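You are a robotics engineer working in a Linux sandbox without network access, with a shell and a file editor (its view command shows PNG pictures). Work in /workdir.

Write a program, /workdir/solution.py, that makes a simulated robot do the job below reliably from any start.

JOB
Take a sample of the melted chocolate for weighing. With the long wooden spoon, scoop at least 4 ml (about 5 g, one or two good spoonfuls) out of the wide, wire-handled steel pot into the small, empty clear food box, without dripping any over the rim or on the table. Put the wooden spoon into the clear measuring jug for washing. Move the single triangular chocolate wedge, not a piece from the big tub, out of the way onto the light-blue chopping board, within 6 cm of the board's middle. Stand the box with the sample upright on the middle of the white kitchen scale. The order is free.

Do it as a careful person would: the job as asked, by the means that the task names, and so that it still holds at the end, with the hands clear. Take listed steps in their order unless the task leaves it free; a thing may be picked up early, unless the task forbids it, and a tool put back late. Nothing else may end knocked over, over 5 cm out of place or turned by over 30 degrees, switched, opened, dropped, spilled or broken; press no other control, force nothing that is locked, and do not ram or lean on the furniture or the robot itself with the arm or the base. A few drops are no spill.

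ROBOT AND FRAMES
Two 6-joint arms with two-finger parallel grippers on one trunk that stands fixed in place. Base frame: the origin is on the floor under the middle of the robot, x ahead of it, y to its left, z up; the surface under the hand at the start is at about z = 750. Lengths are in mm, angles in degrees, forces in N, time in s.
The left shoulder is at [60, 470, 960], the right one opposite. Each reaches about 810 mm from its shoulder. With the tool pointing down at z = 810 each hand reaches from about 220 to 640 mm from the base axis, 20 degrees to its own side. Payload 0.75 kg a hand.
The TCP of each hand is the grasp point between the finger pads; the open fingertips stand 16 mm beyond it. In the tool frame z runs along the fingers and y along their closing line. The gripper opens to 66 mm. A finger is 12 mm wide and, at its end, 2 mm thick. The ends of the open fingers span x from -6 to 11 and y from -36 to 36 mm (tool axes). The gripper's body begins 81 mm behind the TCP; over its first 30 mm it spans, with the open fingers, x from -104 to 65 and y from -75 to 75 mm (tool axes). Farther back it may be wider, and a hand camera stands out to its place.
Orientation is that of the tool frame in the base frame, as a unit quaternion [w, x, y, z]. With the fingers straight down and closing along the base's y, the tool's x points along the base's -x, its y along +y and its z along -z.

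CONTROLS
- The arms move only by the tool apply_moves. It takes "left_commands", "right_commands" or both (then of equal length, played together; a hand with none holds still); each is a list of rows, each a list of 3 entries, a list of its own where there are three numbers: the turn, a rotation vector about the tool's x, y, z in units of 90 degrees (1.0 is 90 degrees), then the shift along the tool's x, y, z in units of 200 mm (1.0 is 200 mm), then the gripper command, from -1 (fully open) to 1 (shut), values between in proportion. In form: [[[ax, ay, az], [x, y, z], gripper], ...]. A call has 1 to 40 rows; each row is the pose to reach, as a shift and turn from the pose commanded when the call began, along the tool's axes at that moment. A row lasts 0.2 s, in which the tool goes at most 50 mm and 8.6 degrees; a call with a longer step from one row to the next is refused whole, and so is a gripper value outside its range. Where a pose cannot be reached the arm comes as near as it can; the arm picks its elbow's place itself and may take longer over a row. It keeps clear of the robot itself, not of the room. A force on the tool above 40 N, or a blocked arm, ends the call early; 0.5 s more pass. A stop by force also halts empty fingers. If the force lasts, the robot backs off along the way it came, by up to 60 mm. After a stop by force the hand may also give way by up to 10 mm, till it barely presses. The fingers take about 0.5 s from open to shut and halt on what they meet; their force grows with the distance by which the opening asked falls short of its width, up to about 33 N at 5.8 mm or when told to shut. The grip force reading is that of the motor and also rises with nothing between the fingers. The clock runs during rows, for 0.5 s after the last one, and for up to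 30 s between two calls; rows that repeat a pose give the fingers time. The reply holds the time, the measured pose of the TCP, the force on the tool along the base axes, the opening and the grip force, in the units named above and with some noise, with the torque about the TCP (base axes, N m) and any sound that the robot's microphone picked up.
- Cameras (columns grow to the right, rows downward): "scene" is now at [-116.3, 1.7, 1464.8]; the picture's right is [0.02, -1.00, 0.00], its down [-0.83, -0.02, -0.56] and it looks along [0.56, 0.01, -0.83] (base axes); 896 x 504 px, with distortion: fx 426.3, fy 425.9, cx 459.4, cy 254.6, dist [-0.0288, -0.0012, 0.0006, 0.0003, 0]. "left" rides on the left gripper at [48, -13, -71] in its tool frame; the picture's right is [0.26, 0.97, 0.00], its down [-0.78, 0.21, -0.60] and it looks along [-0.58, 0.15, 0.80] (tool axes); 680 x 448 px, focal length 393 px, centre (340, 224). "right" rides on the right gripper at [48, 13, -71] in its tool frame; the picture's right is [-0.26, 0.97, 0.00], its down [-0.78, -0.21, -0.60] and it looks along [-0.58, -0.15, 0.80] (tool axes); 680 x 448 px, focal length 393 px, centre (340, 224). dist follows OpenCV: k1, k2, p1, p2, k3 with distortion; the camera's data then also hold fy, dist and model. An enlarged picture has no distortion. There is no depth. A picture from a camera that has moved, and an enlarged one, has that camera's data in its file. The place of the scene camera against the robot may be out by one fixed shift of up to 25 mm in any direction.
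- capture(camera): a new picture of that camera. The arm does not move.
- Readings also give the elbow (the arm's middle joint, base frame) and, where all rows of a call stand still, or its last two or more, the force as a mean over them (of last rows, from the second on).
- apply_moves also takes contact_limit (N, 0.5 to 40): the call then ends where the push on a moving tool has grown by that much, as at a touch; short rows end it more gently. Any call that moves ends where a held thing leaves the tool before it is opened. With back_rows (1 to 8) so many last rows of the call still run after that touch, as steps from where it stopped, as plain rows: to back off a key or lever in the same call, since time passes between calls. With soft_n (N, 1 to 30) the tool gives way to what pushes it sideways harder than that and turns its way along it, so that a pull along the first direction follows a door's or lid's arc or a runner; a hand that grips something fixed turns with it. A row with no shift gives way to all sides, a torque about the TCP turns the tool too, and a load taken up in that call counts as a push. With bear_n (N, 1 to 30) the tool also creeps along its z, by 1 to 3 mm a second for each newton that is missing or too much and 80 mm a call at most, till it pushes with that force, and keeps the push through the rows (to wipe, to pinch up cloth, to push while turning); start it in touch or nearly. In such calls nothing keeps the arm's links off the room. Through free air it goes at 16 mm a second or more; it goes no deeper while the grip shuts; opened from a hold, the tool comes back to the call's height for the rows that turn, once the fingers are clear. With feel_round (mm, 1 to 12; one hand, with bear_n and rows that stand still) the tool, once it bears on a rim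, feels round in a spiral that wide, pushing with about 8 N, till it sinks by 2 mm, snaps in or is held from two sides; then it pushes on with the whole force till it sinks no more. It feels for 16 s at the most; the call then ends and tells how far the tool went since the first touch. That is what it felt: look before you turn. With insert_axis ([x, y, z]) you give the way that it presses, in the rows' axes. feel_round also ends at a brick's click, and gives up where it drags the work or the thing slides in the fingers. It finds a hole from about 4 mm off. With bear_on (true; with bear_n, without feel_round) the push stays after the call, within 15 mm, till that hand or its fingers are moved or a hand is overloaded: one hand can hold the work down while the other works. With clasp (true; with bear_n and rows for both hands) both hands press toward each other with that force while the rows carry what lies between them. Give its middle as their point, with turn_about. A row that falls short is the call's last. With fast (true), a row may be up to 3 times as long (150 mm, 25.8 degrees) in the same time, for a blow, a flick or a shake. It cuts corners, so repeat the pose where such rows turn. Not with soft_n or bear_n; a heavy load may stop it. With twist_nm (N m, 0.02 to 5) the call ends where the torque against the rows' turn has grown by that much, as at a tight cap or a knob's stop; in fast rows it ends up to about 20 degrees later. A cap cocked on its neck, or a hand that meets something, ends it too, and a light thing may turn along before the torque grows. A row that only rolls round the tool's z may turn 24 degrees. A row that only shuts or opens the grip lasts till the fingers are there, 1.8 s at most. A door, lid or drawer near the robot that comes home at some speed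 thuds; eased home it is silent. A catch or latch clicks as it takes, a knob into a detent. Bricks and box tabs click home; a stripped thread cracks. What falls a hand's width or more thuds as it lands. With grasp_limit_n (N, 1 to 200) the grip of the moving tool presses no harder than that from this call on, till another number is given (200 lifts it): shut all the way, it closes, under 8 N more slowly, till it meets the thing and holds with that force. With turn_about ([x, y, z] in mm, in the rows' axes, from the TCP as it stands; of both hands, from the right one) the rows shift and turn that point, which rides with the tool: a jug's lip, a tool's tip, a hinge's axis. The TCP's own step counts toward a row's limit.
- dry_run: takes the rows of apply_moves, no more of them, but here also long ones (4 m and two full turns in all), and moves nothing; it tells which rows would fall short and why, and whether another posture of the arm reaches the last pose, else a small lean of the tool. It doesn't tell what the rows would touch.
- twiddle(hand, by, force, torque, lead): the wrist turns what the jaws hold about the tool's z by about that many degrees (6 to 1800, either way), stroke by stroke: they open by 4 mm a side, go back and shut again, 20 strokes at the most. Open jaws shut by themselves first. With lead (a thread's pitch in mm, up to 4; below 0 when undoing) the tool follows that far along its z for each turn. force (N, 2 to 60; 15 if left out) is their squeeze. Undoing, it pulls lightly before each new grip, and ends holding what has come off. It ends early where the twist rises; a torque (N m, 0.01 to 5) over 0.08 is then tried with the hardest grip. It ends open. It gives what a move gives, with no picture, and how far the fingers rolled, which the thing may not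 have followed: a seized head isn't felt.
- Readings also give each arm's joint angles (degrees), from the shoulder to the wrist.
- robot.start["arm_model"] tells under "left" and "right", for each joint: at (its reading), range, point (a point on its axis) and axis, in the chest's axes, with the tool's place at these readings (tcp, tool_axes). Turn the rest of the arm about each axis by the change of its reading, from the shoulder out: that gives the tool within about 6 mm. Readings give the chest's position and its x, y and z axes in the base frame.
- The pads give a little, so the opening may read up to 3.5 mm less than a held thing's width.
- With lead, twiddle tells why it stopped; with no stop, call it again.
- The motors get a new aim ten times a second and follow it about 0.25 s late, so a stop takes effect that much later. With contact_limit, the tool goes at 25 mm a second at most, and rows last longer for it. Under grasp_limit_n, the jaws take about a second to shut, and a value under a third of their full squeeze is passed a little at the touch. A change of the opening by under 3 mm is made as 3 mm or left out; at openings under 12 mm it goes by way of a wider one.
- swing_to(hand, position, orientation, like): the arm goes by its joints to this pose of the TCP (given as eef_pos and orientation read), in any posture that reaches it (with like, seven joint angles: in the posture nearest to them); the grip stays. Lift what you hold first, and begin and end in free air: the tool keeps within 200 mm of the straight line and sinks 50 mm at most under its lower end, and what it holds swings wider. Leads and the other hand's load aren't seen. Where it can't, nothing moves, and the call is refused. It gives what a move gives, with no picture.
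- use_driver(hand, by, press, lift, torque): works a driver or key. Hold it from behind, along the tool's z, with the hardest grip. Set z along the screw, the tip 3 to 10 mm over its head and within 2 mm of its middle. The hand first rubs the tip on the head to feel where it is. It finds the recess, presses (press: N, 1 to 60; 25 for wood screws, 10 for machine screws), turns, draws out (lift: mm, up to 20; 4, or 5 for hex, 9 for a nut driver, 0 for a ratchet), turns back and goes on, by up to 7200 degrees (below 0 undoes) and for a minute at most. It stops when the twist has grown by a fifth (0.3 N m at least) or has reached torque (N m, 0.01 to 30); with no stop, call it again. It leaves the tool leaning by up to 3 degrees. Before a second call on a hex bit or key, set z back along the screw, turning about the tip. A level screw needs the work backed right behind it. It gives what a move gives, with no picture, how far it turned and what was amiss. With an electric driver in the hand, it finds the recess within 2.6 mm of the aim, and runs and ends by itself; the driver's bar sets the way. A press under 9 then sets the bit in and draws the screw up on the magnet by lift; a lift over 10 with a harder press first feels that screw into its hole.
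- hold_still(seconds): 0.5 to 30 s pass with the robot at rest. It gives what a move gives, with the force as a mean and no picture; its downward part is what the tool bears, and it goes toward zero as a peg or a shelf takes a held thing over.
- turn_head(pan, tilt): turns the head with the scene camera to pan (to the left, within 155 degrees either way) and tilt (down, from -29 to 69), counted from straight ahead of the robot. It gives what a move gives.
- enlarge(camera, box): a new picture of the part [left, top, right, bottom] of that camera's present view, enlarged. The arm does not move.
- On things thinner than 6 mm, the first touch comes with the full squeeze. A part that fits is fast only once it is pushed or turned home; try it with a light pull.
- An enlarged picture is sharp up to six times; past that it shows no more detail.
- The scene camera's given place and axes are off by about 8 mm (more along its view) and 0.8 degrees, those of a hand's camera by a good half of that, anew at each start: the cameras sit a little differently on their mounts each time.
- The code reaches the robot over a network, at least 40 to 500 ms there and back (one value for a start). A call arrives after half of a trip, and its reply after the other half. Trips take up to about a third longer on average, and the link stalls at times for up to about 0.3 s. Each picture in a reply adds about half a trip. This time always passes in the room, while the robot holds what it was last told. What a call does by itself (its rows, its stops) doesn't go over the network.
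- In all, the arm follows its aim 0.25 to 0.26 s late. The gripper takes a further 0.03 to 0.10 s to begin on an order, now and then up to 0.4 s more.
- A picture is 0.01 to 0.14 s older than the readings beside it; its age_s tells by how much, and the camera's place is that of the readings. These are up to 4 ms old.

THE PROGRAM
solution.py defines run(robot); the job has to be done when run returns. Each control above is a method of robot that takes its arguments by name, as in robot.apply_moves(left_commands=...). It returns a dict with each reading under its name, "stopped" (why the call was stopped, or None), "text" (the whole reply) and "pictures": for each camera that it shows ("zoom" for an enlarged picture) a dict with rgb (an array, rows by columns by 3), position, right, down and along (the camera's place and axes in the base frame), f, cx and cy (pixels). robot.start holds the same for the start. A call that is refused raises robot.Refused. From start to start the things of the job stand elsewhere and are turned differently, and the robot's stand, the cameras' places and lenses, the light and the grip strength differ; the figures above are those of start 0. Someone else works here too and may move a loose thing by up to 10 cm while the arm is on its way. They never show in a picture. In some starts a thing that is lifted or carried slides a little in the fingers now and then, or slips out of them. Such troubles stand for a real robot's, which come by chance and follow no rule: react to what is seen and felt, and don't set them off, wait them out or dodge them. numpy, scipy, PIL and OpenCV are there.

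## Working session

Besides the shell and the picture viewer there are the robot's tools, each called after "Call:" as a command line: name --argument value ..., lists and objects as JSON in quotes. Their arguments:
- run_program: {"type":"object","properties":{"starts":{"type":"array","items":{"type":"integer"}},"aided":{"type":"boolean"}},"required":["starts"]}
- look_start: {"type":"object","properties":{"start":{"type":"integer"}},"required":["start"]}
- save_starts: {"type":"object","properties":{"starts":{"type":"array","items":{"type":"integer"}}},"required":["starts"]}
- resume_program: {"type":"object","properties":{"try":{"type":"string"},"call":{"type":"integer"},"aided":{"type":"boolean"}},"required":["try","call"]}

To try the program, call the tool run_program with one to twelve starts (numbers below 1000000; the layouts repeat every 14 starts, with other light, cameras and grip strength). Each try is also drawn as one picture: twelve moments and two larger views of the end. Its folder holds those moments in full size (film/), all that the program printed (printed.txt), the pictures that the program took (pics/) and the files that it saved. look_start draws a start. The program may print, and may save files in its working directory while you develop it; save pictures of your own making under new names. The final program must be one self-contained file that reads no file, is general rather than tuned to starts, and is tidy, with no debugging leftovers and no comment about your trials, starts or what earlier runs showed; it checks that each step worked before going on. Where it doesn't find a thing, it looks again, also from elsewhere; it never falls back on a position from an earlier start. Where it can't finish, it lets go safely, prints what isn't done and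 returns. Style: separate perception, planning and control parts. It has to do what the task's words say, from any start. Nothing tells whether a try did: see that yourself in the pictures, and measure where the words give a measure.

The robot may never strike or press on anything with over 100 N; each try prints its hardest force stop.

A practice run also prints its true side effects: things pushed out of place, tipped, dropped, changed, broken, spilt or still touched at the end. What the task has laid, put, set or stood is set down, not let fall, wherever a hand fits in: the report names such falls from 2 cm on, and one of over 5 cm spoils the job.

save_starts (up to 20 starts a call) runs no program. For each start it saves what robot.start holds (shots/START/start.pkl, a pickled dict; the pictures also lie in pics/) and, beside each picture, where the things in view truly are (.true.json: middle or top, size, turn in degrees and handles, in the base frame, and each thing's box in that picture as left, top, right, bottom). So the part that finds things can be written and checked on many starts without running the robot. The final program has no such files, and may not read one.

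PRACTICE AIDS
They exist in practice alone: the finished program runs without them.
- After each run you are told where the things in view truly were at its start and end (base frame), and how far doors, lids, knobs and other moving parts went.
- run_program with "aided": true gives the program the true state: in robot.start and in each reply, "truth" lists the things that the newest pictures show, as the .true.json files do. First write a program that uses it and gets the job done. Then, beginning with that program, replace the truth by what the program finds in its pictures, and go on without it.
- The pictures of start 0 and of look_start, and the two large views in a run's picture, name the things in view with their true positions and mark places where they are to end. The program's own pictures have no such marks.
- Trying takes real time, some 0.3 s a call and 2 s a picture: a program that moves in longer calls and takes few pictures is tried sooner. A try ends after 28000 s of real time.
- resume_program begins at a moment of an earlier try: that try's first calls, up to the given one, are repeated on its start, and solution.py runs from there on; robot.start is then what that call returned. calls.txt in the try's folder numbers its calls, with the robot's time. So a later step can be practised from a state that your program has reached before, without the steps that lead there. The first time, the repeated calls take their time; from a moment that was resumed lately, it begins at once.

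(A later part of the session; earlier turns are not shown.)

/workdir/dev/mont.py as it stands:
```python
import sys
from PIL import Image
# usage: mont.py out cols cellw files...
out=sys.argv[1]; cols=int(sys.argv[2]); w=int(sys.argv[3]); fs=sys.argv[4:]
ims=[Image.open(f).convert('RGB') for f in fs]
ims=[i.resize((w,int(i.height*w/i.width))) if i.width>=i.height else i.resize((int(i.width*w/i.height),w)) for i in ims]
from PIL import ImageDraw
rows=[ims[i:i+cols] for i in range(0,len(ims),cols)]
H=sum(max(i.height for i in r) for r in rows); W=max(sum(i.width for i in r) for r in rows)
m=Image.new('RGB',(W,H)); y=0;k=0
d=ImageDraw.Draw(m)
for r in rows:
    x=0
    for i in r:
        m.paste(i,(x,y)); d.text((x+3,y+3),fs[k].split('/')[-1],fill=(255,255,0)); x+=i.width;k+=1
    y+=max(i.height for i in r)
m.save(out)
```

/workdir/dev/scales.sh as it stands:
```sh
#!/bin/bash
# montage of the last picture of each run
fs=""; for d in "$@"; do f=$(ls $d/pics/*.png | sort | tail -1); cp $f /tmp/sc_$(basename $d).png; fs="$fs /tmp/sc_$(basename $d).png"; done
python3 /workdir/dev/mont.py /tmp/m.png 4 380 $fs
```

View /tmp/m.png

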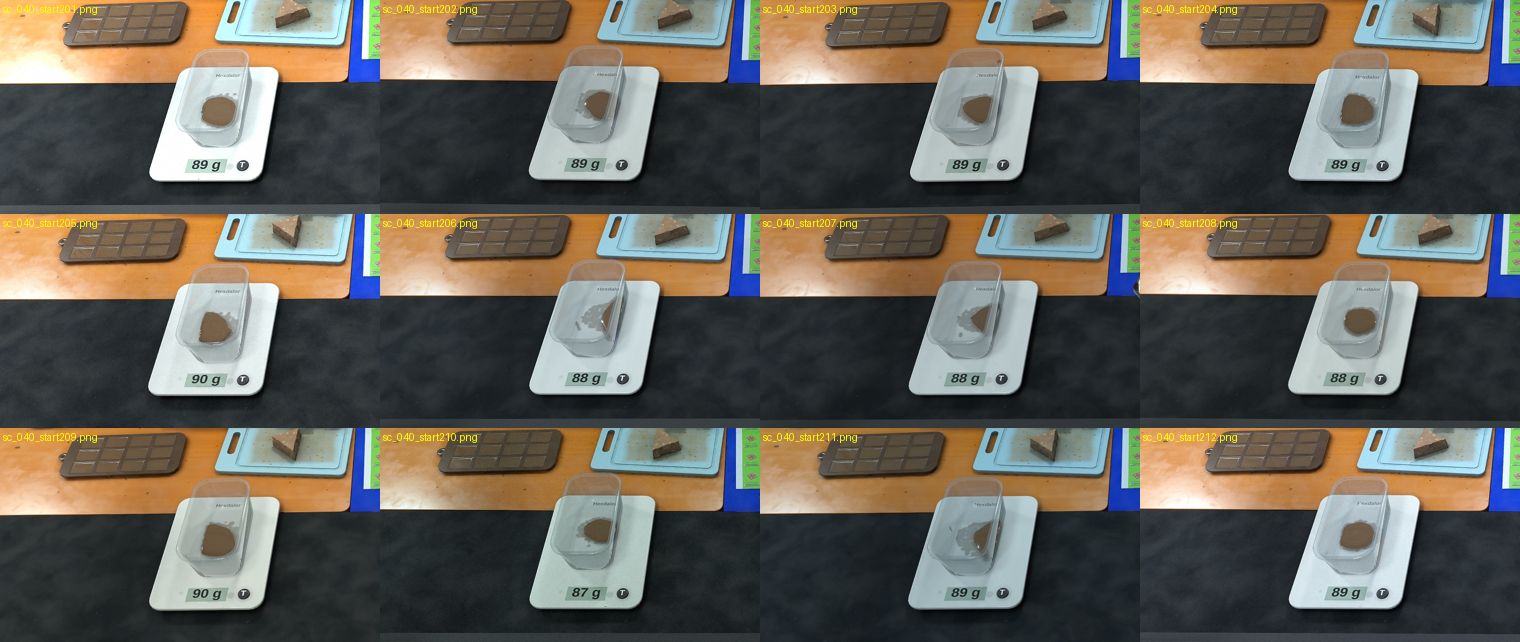

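Call:
run_program --starts '[1013,2047,3111,4203,5320,6418,7559,8632,9741,10858,11977,13008]'

```text
start 1013: the program ran to its end; ended at 242 s after 127 calls; force stops 0; side effects: none; picture: runs/041_start1013/film.png
truly, at the start (base frame, mm): wooden spoon middle [431.0, -148.0, 758.0], turned 0.0 degrees; melting pot middle [435.0, -27.0, 784.0], turned -96.0 degrees; food box middle [380.0, 120.0, 780.0], turned 0.0 degrees; measuring jug middle [416.0, -288.0, 822.0], turned -177.0 degrees; chocolate wedge middle [381.0, 293.0, 779.0], turned -90.0 degrees; chopping board top [607.0, 213.0, 758.0], turned -93.0 degrees; kitchen scale pan top [378.0, 300.0, 768.0], turned -90.0 degrees; kitchen scale middle [360.0, 300.0, 759.0], turned -90.0 degrees; kitchen scale tare button middle [274.0, 245.0, 769.0], slid to -0.0 (shut 0.0, open 2.0); chopping board middle [608.0, 225.0, 754.0], turned -93.0 degrees; gas knob middle [669.0, 193.0, 798.0], turned to 0.0 degrees (shut 0.0, open 170.0); cartridge lever middle [669.0, 137.0, 784.0], slid to 34.0 (shut 0.0, open 34.0)
truly, at the end (base frame, mm): wooden spoon middle [446.0, -322.0, 879.0], turned 111.0 degrees; melting pot middle [435.0, -27.0, 784.0], turned -96.0 degrees; food box middle [381.0, 293.0, 798.0], turned 0.0 degrees; measuring jug middle [416.0, -288.0, 822.0], turned -176.0 degrees; chocolate wedge middle [596.0, 221.0, 769.0], turned 31.0 degrees; chopping board top [607.0, 213.0, 758.0], turned -93.0 degrees; kitchen scale pan top [378.0, 300.0, 768.0], turned -90.0 degrees; kitchen scale middle [360.0, 300.0, 759.0], turned -90.0 degrees; kitchen scale tare button middle [274.0, 245.0, 769.0], slid to -0.0 (shut 0.0, open 2.0); filled mould middle [589.0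, 525.0, 753.0], turned 2.0 degrees
truly, parts that move: kitchen scale tare button slides from 0 (shut) to 2 (open) mm: -0 at the start, -0 to -0 on the way, -0 at the end; gas knob turns from 0 (shut) to 170 (open) degrees: 0 at the start, 0 to 0 on the way, 0 at the end; cartridge lever slides from 0 (shut) to 34 (open) mm: 34 at the start, 34 to 34 on the way, 34 at the end; cartridge cover turns from 0 (shut) to 100 (open) degrees: -0 at the start, -0 to -0 on the way, -0 at the end; dial turns from 0 (shut) to 355 (open) degrees: 0 at the start, 0 to 0 on the way, 0 at the end
The job is done.

start 2047: the program ran to its end; ended at 287 s after 126 calls; force stops 0; side effects: none; picture: runs/041_start2047/film.png
truly, at the start (base frame, mm): wooden spoon middle [370.0, -230.0, 758.0], turned 0.0 degrees; melting pot middle [432.0, -100.0, 784.0], turned -86.0 degrees; food box middle [335.0, 86.0, 780.0], turned -173.0 degrees; measuring jug middle [455.0, -349.0, 822.0], turned 0.0 degrees; chocolate wedge middle [381.0, 243.0, 779.0], turned -90.0 degrees; chopping board top [607.0, 163.0, 758.0], turned -93.0 degrees; kitchen scale pan top [378.0, 250.0, 768.0], turned -90.0 degrees; kitchen scale tare button middle [274.0, 195.0, 769.0], slid to -0.0 (shut 0.0, open 2.0); kitchen scale middle [360.0, 250.0, 759.0], turned -90.0 degrees; chopping board middle [608.0, 175.0, 754.0], turned -93.0 degrees
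truly, at the end (base frame, mm): wooden spoon middle [455.0, -384.0, 879.0], turned 112.0 degrees; melting pot middle [432.0, -100.0, 784.0], turned -86.0 degrees; food box middle [381.0, 241.0, 798.0], turned 180.0 degrees; measuring jug middle [455.0, -349.0, 822.0], turned 0.0 degrees; chocolate wedge middle [595.0, 163.0, 769.0], turned -90.0 degrees; chopping board top [605.0, 164.0, 758.0], turned -94.0 degrees; kitchen scale pan top [378.0, 250.0, 768.0], turned -90.0 degrees; kitchen scale middle [360.0, 250.0, 759.0], turned -90.0 degrees; kitchen scale tare button middle [274.0, 195.0, 769.0], slid to -0.0 (shut 0.0, open 2.0); filled mould middle [589.0, 475.0, 753.0], turned 2.0 degrees
truly, parts that move: kitchen scale tare button slides from 0 (shut) to 2 (open) mm: -0 at the start, -0 to -0 on the way, -0 at the end; gas knob turns from 0 (shut) to 170 (open) degrees: 0 at the start, 0 to 0 on the way, 0 at the end; cartridge lever slides from 0 (shut) to 34 (open) mm: 34 at the start, 34 to 34 on the way, 34 at the end; cartridge cover turns from 0 (shut) to 100 (open) degrees: -0 at the start, -0 to -0 on the way, -0 at the end; dial turns from 0 (shut) to 355 (open) degrees: 0 at the start, 0 to 0 on the way, 0 at the end
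The job is done.

start 3111: the program ran to its end; ended at 214 s after 126 calls; force stops 0; side effects: none; picture: runs/041_start3111/film.png
truly, at the start (base frame, mm): wooden spoon middle [370.0, -230.0, 758.0], turned 0.0 degrees; melting pot middle [432.0, -100.0, 784.0], turned -86.0 degrees; food box middle [335.0, 86.0, 780.0], turned -173.0 degrees; measuring jug middle [455.0, -349.0, 822.0], turned 0.0 degrees; chocolate wedge middle [381.0, 243.0, 779.0], turned -90.0 degrees; chopping board top [607.0, 163.0, 758.0], turned -93.0 degrees; kitchen scale pan top [378.0, 250.0, 768.0], turned -90.0 degrees; kitchen scale tare button middle [274.0, 195.0, 769.0], slid to -0.0 (shut 0.0, open 2.0); kitchen scale middle [360.0, 250.0, 759.0], turned -90.0 degrees
truly, at the end (base frame, mm): wooden spoon middle [454.0, -384.0, 879.0], turned 111.0 degrees; melting pot middle [432.0, -100.0, 784.0], turned -86.0 degrees; food box middle [384.0, 243.0, 798.0], turned 179.0 degrees; measuring jug middle [455.0, -349.0, 822.0], turned 0.0 degrees; chocolate wedge middle [597.0, 166.0, 769.0], turned -92.0 degrees; chopping board top [605.0, 163.0, 758.0], turned -94.0 degrees; kitchen scale pan top [378.0, 250.0, 768.0], turned -90.0 degrees; kitchen scale middle [360.0, 250.0, 759.0], turned -90.0 degrees; kitchen scale tare button middle [274.0, 195.0, 769.0], slid to -0.0 (shut 0.0, open 2.0); filled mould middle [589.0, 475.0, 753.0], turned 2.0 degrees
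truly, parts that move: kitchen scale tare button slides from 0 (shut) to 2 (open) mm: -0 at the start, -0 to -0 on the way, -0 at the end; gas knob turns from 0 (shut) to 170 (open) degrees: 0 at the start, 0 to 0 on the way, 0 at the end; cartridge lever slides from 0 (shut) to 34 (open) mm: 34 at the start, 34 to 34 on the way, 34 at the end; cartridge cover turns from 0 (shut) to 100 (open) degrees: -0 at the start, -0 to -0 on the way, -0 at the end; dial turns from 0 (shut) to 355 (open) degrees: 0 at the start, 0 to 0 on the way, 0 at the end
The job is done.

start 4203: the program ran to its end; ended at 228 s after 128 calls; force stops 0; side effects: none; picture: runs/041_start4203/film.png
truly, at the start (base frame, mm): wooden spoon middle [370.0, -230.0, 758.0], turned 0.0 degrees; melting pot middle [432.0, -100.0, 784.0], turned -86.0 degrees; food box middle [335.0, 86.0, 780.0], turned -173.0 degrees; measuring jug middle [455.0, -349.0, 822.0], turned 0.0 degrees; chocolate wedge middle [381.0, 243.0, 779.0], turned -90.0 degrees; chopping board top [607.0, 163.0, 758.0], turned -93.0 degrees; kitchen scale pan top [378.0, 250.0, 768.0], turned -90.0 degrees; kitchen scale tare button middle [274.0, 195.0, 769.0], slid to -0.0 (shut 0.0, open 2.0); kitchen scale middle [360.0, 250.0, 759.0], turned -90.0 degrees
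truly, at the end (base frame, mm): wooden spoon middle [445.0, -386.0, 879.0], turned 99.0 degrees; melting pot middle [432.0, -100.0, 784.0], turned -86.0 degrees; food box middle [379.0, 242.0, 798.0], turned -179.0 degrees; measuring jug middle [455.0, -349.0, 822.0], turned 0.0 degrees; chocolate wedge middle [600.0, 164.0, 769.0], turned -89.0 degrees; chopping board top [607.0, 163.0, 758.0], turned -93.0 degrees; kitchen scale pan top [378.0, 250.0, 768.0], turned -90.0 degrees; kitchen scale middle [360.0, 250.0, 759.0], turned -90.0 degrees; kitchen scale tare button middle [274.0, 195.0, 769.0], slid to -0.0 (shut 0.0, open 2.0); filled mould middle [589.0, 475.0, 753.0], turned 2.0 degrees
truly, parts that move: kitchen scale tare button slides from 0 (shut) to 2 (open) mm: -0 at the start, -0 to -0 on the way, -0 at the end; gas knob turns from 0 (shut) to 170 (open) degrees: 0 at the start, 0 to 0 on the way, 0 at the end; cartridge lever slides from 0 (shut) to 34 (open) mm: 34 at the start, 34 to 34 on the way, 34 at the end; cartridge cover turns from 0 (shut) to 100 (open) degrees: -0 at the start, -0 to -0 on the way, -0 at the end; dial turns from 0 (shut) to 355 (open) degrees: 0 at the start, 0 to 0 on the way, 0 at the end
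The job is done.

start 5320: the program ran to its end; ended at 269 s after 130 calls; force stops 0; side effects: none; picture: runs/041_start5320/film.png
truly, at the start (base frame, mm): wooden spoon middle [370.0, -230.0, 758.0], turned 0.0 degrees; melting pot middle [399.0, -84.0, 784.0], turned -91.0 degrees; food box middle [350.0, 72.0, 780.0], turned 175.0 degrees; measuring jug middle [366.0, -355.0, 822.0], turned 0.0 degrees; chocolate wedge middle [381.0, 243.0, 779.0], turned -90.0 degrees; chopping board top [607.0, 163.0, 758.0], turned -93.0 degrees; kitchen scale pan top [378.0, 250.0, 768.0], turned -90.0 degrees; kitchen scale tare button middle [274.0, 195.0, 769.0], slid to -0.0 (shut 0.0, open 2.0); kitchen scale middle [360.0, 250.0, 759.0], turned -90.0 degrees
truly, at the end (base frame, mm): wooden spoon middle [352.0, -393.0, 879.0], turned 95.0 degrees; melting pot middle [399.0, -84.0, 784.0], turned -91.0 degrees; food box middle [380.0, 258.0, 798.0], turned -179.0 degrees; measuring jug middle [366.0, -355.0, 822.0], turned 0.0 degrees; chocolate wedge middle [602.0, 169.0, 769.0], turned -91.0 degrees; chopping board top [607.0, 163.0, 758.0], turned -93.0 degrees; kitchen scale pan top [378.0, 250.0, 768.0], turned -90.0 degrees; kitchen scale middle [360.0, 250.0, 759.0], turned -90.0 degrees; kitchen scale tare button middle [274.0, 195.0, 769.0], slid to -0.0 (shut 0.0, open 2.0); filled mould middle [589.0, 475.0, 753.0], turned 2.0 degrees
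truly, parts that move: kitchen scale tare button slides from 0 (shut) to 2 (open) mm: -0 at the start, -0 to -0 on the way, -0 at the end; gas knob turns from 0 (shut) to 170 (open) degrees: 0 at the start, 0 to 0 on the way, 0 at the end; cartridge lever slides from 0 (shut) to 34 (open) mm: 34 at the start, 34 to 34 on the way, 34 at the end; cartridge cover turns from 0 (shut) to 100 (open) degrees: -0 at the start, -0 to -0 on the way, -0 at the end
The job is done.

start 6418: the program ran to its end; ended at 294 s after 139 calls; force stops 0; side effects: none; picture: runs/041_start6418/film.png
truly, at the start (base frame, mm): wooden spoon middle [258.0, -163.0, 758.0], turned -98.0 degrees; melting pot middle [479.0, -50.0, 784.0], turned 90.0 degrees; food box middle [390.0, 107.0, 780.0], turned 176.0 degrees; measuring jug middle [425.0, -280.0, 822.0], turned 0.0 degrees; chocolate wedge middle [381.0, 293.0, 779.0], turned -90.0 degrees; chopping board top [607.0, 213.0, 758.0], turned -93.0 degrees; kitchen scale pan top [378.0, 300.0, 768.0], turned -90.0 degrees; kitchen scale tare button middle [274.0, 245.0, 769.0], slid to -0.0 (shut 0.0, open 2.0); kitchen scale middle [360.0, 300.0, 759.0], turned -90.0 degrees; chopping board middle [608.0, 225.0, 754.0], turned -93.0 degrees; gas knob middle [669.0, 193.0, 798.0], turned to 0.0 degrees (shut 0.0, open 170.0)
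truly, at the end (base frame, mm): wooden spoon middle [426.0, -315.0, 879.0], turned 112.0 degrees; melting pot middle [479.0, -50.0, 784.0], turned 90.0 degrees; food box middle [381.0, 306.0, 798.0], turned 180.0 degrees; measuring jug middle [425.0, -280.0, 822.0], turned 0.0 degrees; chocolate wedge middle [598.0, 215.0, 769.0], turned 28.0 degrees; chopping board top [607.0, 213.0, 758.0], turned -93.0 degrees; kitchen scale pan top [378.0, 300.0, 768.0], turned -90.0 degrees; kitchen scale middle [360.0, 300.0, 759.0], turned -90.0 degrees; kitchen scale tare button middle [274.0, 245.0, 769.0], slid to -0.0 (shut 0.0, open 2.0); filled mould middle [589.0, 525.0, 753.0], turned 2.0 degrees
truly, parts that move: kitchen scale tare button slides from 0 (shut) to 2 (open) mm: -0 at the start, -0 to -0 on the way, -0 at the end; gas knob turns from 0 (shut) to 170 (open) degrees: 0 at the start, 0 to 0 on the way, 0 at the end; cartridge lever slides from 0 (shut) to 34 (open) mm: 34 at the start, 34 to 34 on the way, 34 at the end; cartridge cover turns from 0 (shut) to 100 (open) degrees: -0 at the start, -0 to -0 on the way, -0 at the end
The job is done.

start 7559: the program ran to its end; ended at 228 s after 129 calls; force stops 0; side effects: none; picture: runs/041_start7559/film.png
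truly, at the start (base frame, mm): wooden spoon middle [403.0, -165.0, 758.0], turned 1.0 degrees; melting pot middle [529.0, -50.0, 784.0], turned 90.0 degrees; food box middle [352.0, 137.0, 780.0], turned -167.0 degrees; measuring jug middle [475.0, -280.0, 822.0], turned 0.0 degrees; chocolate wedge middle [431.0, 293.0, 779.0], turned -90.0 degrees; chopping board top [657.0, 213.0, 758.0], turned -93.0 degrees; kitchen scale pan top [428.0, 300.0, 768.0], turned -90.0 degrees; kitchen scale tare button middle [324.0, 245.0, 769.0], slid to -0.0 (shut 0.0, open 2.0); kitchen scale middle [410.0, 300.0, 759.0], turned -90.0 degrees
truly, at the end (base frame, mm): wooden spoon middle [474.0, -315.0, 879.0], turned 110.0 degrees; melting pot middle [529.0, -50.0, 784.0], turned 90.0 degrees; food box middle [428.0, 292.0, 798.0], turned 180.0 degrees; measuring jug middle [475.0, -280.0, 822.0], turned 0.0 degrees; chocolate wedge middle [646.0, 228.0, 769.0], turned 90.0 degrees; chopping board top [657.0, 213.0, 758.0], turned -93.0 degrees; kitchen scale pan top [428.0, 300.0, 768.0], turned -90.0 degrees; kitchen scale middle [410.0, 300.0, 759.0], turned -90.0 degrees; kitchen scale tare button middle [324.0, 245.0, 769.0], slid to -0.0 (shut 0.0, open 2.0)
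truly, parts that move: kitchen scale tare button slides from 0 (shut) to 2 (open) mm: -0 at the start, -0 to -0 on the way, -0 at the end; gas knob turns from 0 (shut) to 170 (open) degrees: 0 at the start, 0 to 0 on the way, 0 at the end; cartridge lever slides from 0 (shut) to 34 (open) mm: 34 at the start, 34 to 34 on the way, 34 at the end; cartridge cover turns from 0 (shut) to 100 (open) degrees: -0 at the start, -0 to -0 on the way, -0 at the end; dial turns from 0 (shut) to 355 (open) degrees: 0 at the start, 0 to 0 on the way, 0 at the end
The job is done.

start 8632: the program ran to its end; ended at 318 s after 144 calls; force stops 0; side effects: none; picture: runs/041_start8632/film.png
truly, at the start (base frame, mm): wooden spoon middle [420.0, -180.0, 758.0], turned 0.0 degrees; melting pot middle [529.0, -50.0, 784.0], turned 90.0 degrees; food box middle [397.0, 98.0, 780.0], turned 3.0 degrees; measuring jug middle [416.0, -290.0, 822.0], turned 172.0 degrees; chocolate wedge middle [431.0, 293.0, 779.0], turned -90.0 degrees; chopping board top [657.0, 213.0, 758.0], turned -93.0 degrees; kitchen scale pan top [428.0, 300.0, 768.0], turned -90.0 degrees; kitchen scale tare button middle [324.0, 245.0, 769.0], slid to -0.0 (shut 0.0, open 2.0); kitchen scale middle [410.0, 300.0, 759.0], turned -90.0 degrees
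truly, at the end (base frame, mm): wooden spoon middle [439.0, -330.0, 879.0], turned 108.0 degrees; melting pot middle [529.0, -50.0, 784.0], turned 90.0 degrees; food box middle [427.0, 293.0, 798.0], turned 1.0 degrees; measuring jug middle [415.0, -290.0, 822.0], turned 172.0 degrees; chocolate wedge middle [642.0, 225.0, 769.0], turned 65.0 degrees; chopping board top [656.0, 213.0, 758.0], turned -93.0 degrees; kitchen scale pan top [428.0, 300.0, 768.0], turned -90.0 degrees; kitchen scale middle [410.0, 300.0, 759.0], turned -90.0 degrees; kitchen scale tare button middle [324.0, 245.0, 769.0], slid to -0.0 (shut 0.0, open 2.0)
truly, parts that move: kitchen scale tare button slides from 0 (shut) to 2 (open) mm: -0 at the start, -0 to -0 on the way, -0 at the end; gas knob turns from 0 (shut) to 170 (open) degrees: 0 at the start, 0 to 0 on the way, 0 at the end; cartridge lever slides from 0 (shut) to 34 (open) mm: 34 at the start, 34 to 34 on the way, 34 at the end; cartridge cover turns from 0 (shut) to 100 (open) degrees: -0 at the start, -0 to -0 on the way, -0 at the end
The job is done.

start 9741: the program ran to its end; ended at 305 s after 155 calls; force stops 0; side effects: none; picture: runs/041_start9741/film.png
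truly, at the start (base frame, mm): wooden spoon middle [370.0, -180.0, 758.0], turned 0.0 degrees; melting pot middle [386.0, -25.0, 784.0], turned -85.0 degrees; food box middle [361.0, 132.0, 780.0], turned -14.0 degrees; measuring jug middle [349.0, -295.0, 822.0], turned 9.0 degrees; chocolate wedge middle [381.0, 293.0, 779.0], turned -90.0 degrees; chopping board top [607.0, 213.0, 758.0], turned -93.0 degrees; kitchen scale pan top [378.0, 300.0, 768.0], turned -90.0 degrees; kitchen scale tare button middle [274.0, 245.0, 769.0], slid to -0.0 (shut 0.0, open 2.0); kitchen scale middle [360.0, 300.0, 759.0], turned -90.0 degrees; chopping board middle [608.0, 225.0, 754.0], turned -93.0 degrees; gas knob middle [669.0, 193.0, 798.0], turned to 0.0 degrees (shut 0.0, open 170.0)
truly, at the end (base frame, mm): wooden spoon middle [327.0, -335.0, 879.0], turned 81.0 degrees; melting pot middle [386.0, -25.0, 784.0], turned -85.0 degrees; food box middle [382.0, 305.0, 798.0], turned -1.0 degrees; measuring jug middle [349.0, -295.0, 822.0], turned 9.0 degrees; chocolate wedge middle [602.0, 219.0, 769.0], turned 30.0 degrees; chopping board top [607.0, 213.0, 758.0], turned -93.0 degrees; kitchen scale pan top [378.0, 300.0, 768.0], turned -90.0 degrees; kitchen scale middle [360.0, 300.0, 759.0], turned -90.0 degrees; kitchen scale tare button middle [274.0, 245.0, 769.0], slid to -0.0 (shut 0.0, open 2.0); filled mould middle [589.0, 525.0, 753.0], turned 2.0 degrees
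truly, parts that move: kitchen scale tare button slides from 0 (shut) to 2 (open) mm: -0 at the start, -0 to -0 on the way, -0 at the end; gas knob turns from 0 (shut) to 170 (open) degrees: 0 at the start, 0 to 0 on the way, 0 at the end; cartridge lever slides from 0 (shut) to 34 (open) mm: 34 at the start, 34 to 34 on the way, 34 at the end; cartridge cover turns from 0 (shut) to 100 (open) degrees: -0 at the start, -0 to -0 on the way, -0 at the end
The job is done.

start 10858: the program ran to its end; ended at 298 s after 140 calls; force stops 0; side effects: none; picture: runs/041_start10858/film.png
truly, at the start (base frame, mm): wooden spoon middle [420.0, -180.0, 758.0], turned 0.0 degrees; melting pot middle [529.0, -50.0, 784.0], turned 90.0 degrees; food box middle [397.0, 98.0, 780.0], turned 3.0 degrees; measuring jug middle [416.0, -290.0, 822.0], turned 172.0 degrees; chocolate wedge middle [431.0, 293.0, 779.0], turned -90.0 degrees; chopping board top [657.0, 213.0, 758.0], turned -93.0 degrees; kitchen scale pan top [428.0, 300.0, 768.0], turned -90.0 degrees; kitchen scale tare button middle [324.0, 245.0, 769.0], slid to -0.0 (shut 0.0, open 2.0); kitchen scale middle [410.0, 300.0, 759.0], turned -90.0 degrees
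truly, at the end (base frame, mm): wooden spoon middle [443.0, -327.0, 879.0], turned 109.0 degrees; melting pot middle [529.0, -50.0, 784.0], turned 90.0 degrees; food box middle [428.0, 291.0, 798.0], turned 1.0 degrees; measuring jug middle [415.0, -290.0, 822.0], turned 172.0 degrees; chocolate wedge middle [638.0, 220.0, 769.0], turned 98.0 degrees; chopping board top [656.0, 213.0, 758.0], turned -93.0 degrees; kitchen scale pan top [428.0, 300.0, 768.0], turned -90.0 degrees; kitchen scale middle [410.0, 300.0, 759.0], turned -90.0 degrees; kitchen scale tare button middle [324.0, 245.0, 769.0], slid to -0.0 (shut 0.0, open 2.0)
truly, parts that move: kitchen scale tare button slides from 0 (shut) to 2 (open) mm: -0 at the start, -0 to -0 on the way, -0 at the end; gas knob turns from 0 (shut) to 170 (open) degrees: 0 at the start, 0 to 0 on the way, 0 at the end; cartridge lever slides from 0 (shut) to 34 (open) mm: 34 at the start, 34 to 34 on the way, 34 at the end; cartridge cover turns from 0 (shut) to 100 (open) degrees: -0 at the start, -0 to -0 on the way, -0 at the end
The job is done.

start 11977: the program ran to its end; ended at 366 s after 202 calls; force stops 0; side effects: none; picture: runs/041_start11977/film.png
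truly, at the start (base frame, mm): wooden spoon middle [292.0, -181.0, 758.0], turned -88.0 degrees; melting pot middle [479.0, -50.0, 784.0], turned 90.0 degrees; food box middle [384.0, 112.0, 780.0], turned 165.0 degrees; measuring jug middle [425.0, -280.0, 822.0], turned 0.0 degrees; chocolate wedge middle [381.0, 293.0, 779.0], turned -90.0 degrees; chopping board top [607.0, 213.0, 758.0], turned -93.0 degrees; kitchen scale pan top [378.0, 300.0, 768.0], turned -90.0 degrees; kitchen scale tare button middle [274.0, 245.0, 769.0], slid to -0.0 (shut 0.0, open 2.0); kitchen scale middle [360.0, 300.0, 759.0], turned -90.0 degrees
truly, at the end (base frame, mm): wooden spoon middle [429.0, -312.0, 879.0], turned 120.0 degrees; melting pot middle [479.0, -50.0, 784.0], turned 90.0 degrees; food box middle [384.0, 306.0, 798.0], turned 179.0 degrees; measuring jug middle [424.0, -280.0, 822.0], turned 0.0 degrees; chocolate wedge middle [598.0, 221.0, 769.0], turned 31.0 degrees; chopping board top [607.0, 213.0, 758.0], turned -93.0 degrees; kitchen scale pan top [378.0, 300.0, 768.0], turned -90.0 degrees; kitchen scale middle [360.0, 300.0, 759.0], turned -90.0 degrees; kitchen scale tare button middle [274.0, 245.0, 769.0], slid to -0.0 (shut 0.0, open 2.0); filled mould middle [589.0, 525.0, 753.0], turned 2.0 degrees
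truly, parts that move: kitchen scale tare button slides from 0 (shut) to 2 (open) mm: -0 at the start, -0 to -0 on the way, -0 at the end; gas knob turns from 0 (shut) to 170 (open) degrees: 0 at the start, 0 to 0 on the way, 0 at the end; cartridge lever slides from 0 (shut) to 34 (open) mm: 34 at the start, 34 to 34 on the way, 34 at the end; cartridge cover turns from 0 (shut) to 100 (open) degrees: -0 at the start, -0 to -0 on the way, -0 at the end; dial turns from 0 (shut) to 355 (open) degrees: 0 at the start, 0 to 0 on the way, 0 at the end
The job is done.

start 13008: the program ran to its end; ended at 225 s after 123 calls; force stops 0; side effects: none; picture: runs/041_start13008/film.png
truly, at the start (base frame, mm): wooden spoon middle [370.0, -180.0, 758.0], turned 0.0 degrees; melting pot middle [479.0, -50.0, 784.0], turned 90.0 degrees; food box middle [306.0, 94.0, 780.0], turned 2.0 degrees; measuring jug middle [425.0, -280.0, 822.0], turned 0.0 degrees; chocolate wedge middle [381.0, 293.0, 779.0], turned -90.0 degrees; chopping board top [607.0, 213.0, 758.0], turned -93.0 degrees; kitchen scale pan top [378.0, 300.0, 768.0], turned -90.0 degrees; kitchen scale tare button middle [274.0, 245.0, 769.0], slid to -0.0 (shut 0.0, open 2.0); kitchen scale middle [360.0, 300.0, 759.0], turned -90.0 degrees; chopping board middle [608.0, 225.0, 754.0], turned -93.0 degrees; gas knob middle [669.0, 193.0, 798.0], turned to 0.0 degrees (shut 0.0, open 170.0)
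truly, at the end (base frame, mm): wooden spoon middle [425.0, -315.0, 879.0], turned 112.0 degrees; melting pot middle [479.0, -50.0, 784.0], turned 90.0 degrees; food box middle [376.0, 292.0, 798.0], turned 1.0 degrees; measuring jug middle [425.0, -280.0, 822.0], turned 0.0 degrees; chocolate wedge middle [604.0, 224.0, 769.0], turned 30.0 degrees; chopping board top [607.0, 213.0, 758.0], turned -93.0 degrees; kitchen scale pan top [378.0, 300.0, 768.0], turned -90.0 degrees; kitchen scale middle [360.0, 300.0, 759.0], turned -90.0 degrees; kitchen scale tare button middle [274.0, 245.0, 769.0], slid to -0.0 (shut 0.0, open 2.0); filled mould middle [589.0, 525.0, 753.0], turned 2.0 degrees
truly, parts that move: kitchen scale tare button slides from 0 (shut) to 2 (open) mm: -0 at the start, -0 to -0 on the way, -0 at the end; gas knob turns from 0 (shut) to 170 (open) degrees: 0 at the start, 0 to 0 on the way, 0 at the end; cartridge lever slides from 0 (shut) to 34 (open) mm: 34 at the start, 34 to 34 on the way, 34 at the end; cartridge cover turns from 0 (shut) to 100 (open) degrees: -0 at the start, -0 to -0 on the way, -0 at the end; dial turns from 0 (shut) to 355 (open) degrees: 0 at the start, 0 to 0 on the way, 0 at the end
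The job is done.
```

```bash
cd /workdir && dev/scales.sh runs/041_start* ; for d in runs/041_start*; do echo $d; cat $d/printed.txt; done; cat runs/041_start11977/calls.txt | cut -c1-160 | sed -n 30,150p
```

```text
runs/041_start1013
The job is done.
runs/041_start10858
The job is done.
runs/041_start11977
The job is done.
runs/041_start13008
The job is done.
runs/041_start2047
The job is done.
runs/041_start3111
The job is done.
runs/041_start4203
The job is done.
runs/041_start5320
The job is done.
runs/041_start6418
The job is done.
runs/041_start7559
The job is done.
runs/041_start8632
The job is done.
runs/041_start9741
The job is done.
30 56.8 s enlarge
31 57.5 s enlarge
32 62.0 s apply_moves
33 62.1 s enlarge
34 62.3 s capture
35 62.8 s enlarge
36 63.2 s enlarge
37 71.3 s apply_moves
38 71.4 s enlarge
39 73.2 s capture
40 75.7 s apply_moves
41 77.9 s apply_moves
42 78.0 s enlarge
43 80.9 s capture
44 83.0 s apply_moves
45 83.1 s capture
46 84.8 s apply_moves
47 84.9 s capture
48 86.9 s apply_moves
49 88.7 s apply_moves
50 90.5 s apply_moves
51 92.3 s apply_moves
52 93.1 s apply_moves
53 94.7 s apply_moves
54 96.5 s apply_moves
55 97.3 s apply_moves
56 98.9 s apply_moves
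57 102.3 s apply_moves
58 103.2 s apply_moves
59 104.0 s swing_to
60 110.8 s apply_moves
61 114.2 s apply_moves
62 114.3 s enlarge
63 114.5 s enlarge
64 119.0 s apply_moves
65 119.1 s enlarge
66 119.2 s enlarge
67 124.1 s apply_moves
68 127.9 s apply_moves
69 128.0 s enlarge
70 128.2 s enlarge
71 131.2 s apply_moves
72 135.8 s apply_moves
73 137.0 s apply_moves
74 137.1 s enlarge
75 137.2 s enlarge
76 139.5 s apply_moves
77 139.6 s enlarge
78 139.7 s enlarge
79 144.5 s apply_moves
80 144.6 s enlarge
81 144.8 s enlarge
82 149.4 s apply_moves
83 153.0 s apply_moves
84 153.1 s enlarge
85 153.2 s enlarge
86 155.9 s apply_moves
87 160.5 s apply_moves
88 161.7 s apply_moves
89 161.8 s enlarge
90 162.0 s enlarge
91 164.4 s apply_moves
92 164.5 s enlarge
93 164.7 s enlarge
94 169.7 s apply_moves
95 169.8 s enlarge
96 170.0 s enlarge
97 174.8 s apply_moves
98 178.7 s apply_moves
99 178.8 s enlarge
100 178.9 s enlarge
101 181.7 s apply_moves
102 186.3 s apply_moves
103 187.7 s apply_moves
104 187.8 s enlarge
105 188.0 s enlarge
106 190.5 s apply_moves
107 190.6 s enlarge
108 190.8 s enlarge
109 195.9 s apply_moves
110 196.0 s enlarge
111 196.1 s enlarge
112 200.9 s apply_moves
113 204.5 s apply_moves
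114 204.6 s enlarge
115 204.8 s enlarge
116 207.5 s apply_moves
117 212.1 s apply_moves
118 213.3 s apply_moves
119 213.4 s enlarge
120 213.6 s enlarge
121 215.9 s apply_moves
122 216.0 s enlarge
123 216.1 s enlarge
124 221.1 s apply_moves
125 221.2 s enlarge
126 221.3 s enlarge
127 226.0 s apply_moves
128 229.6 s apply_moves
129 229.7 s enlarge
130 229.8 s enlarge
131 232.4 s apply_moves
132 237.0 s apply_moves
133 238.2 s apply_moves
134 238.3 s enlarge
135 238.5 s enlarge
136 242.1 s apply_moves
137 242.2 s enlarge
138 242.3 s enlarge
139 247.3 s apply_moves
140 247.4 s enlarge
141 247.6 s enlarge
142 252.2 s apply_moves
143 255.8 s apply_moves
144 255.8 s enlarge
145 256.0 s enlarge
146 258.7 s apply_moves
147 263.3 s apply_moves
148 264.7 s apply_moves
149 264.8 s enlarge
150 264.9 s enlarge
```

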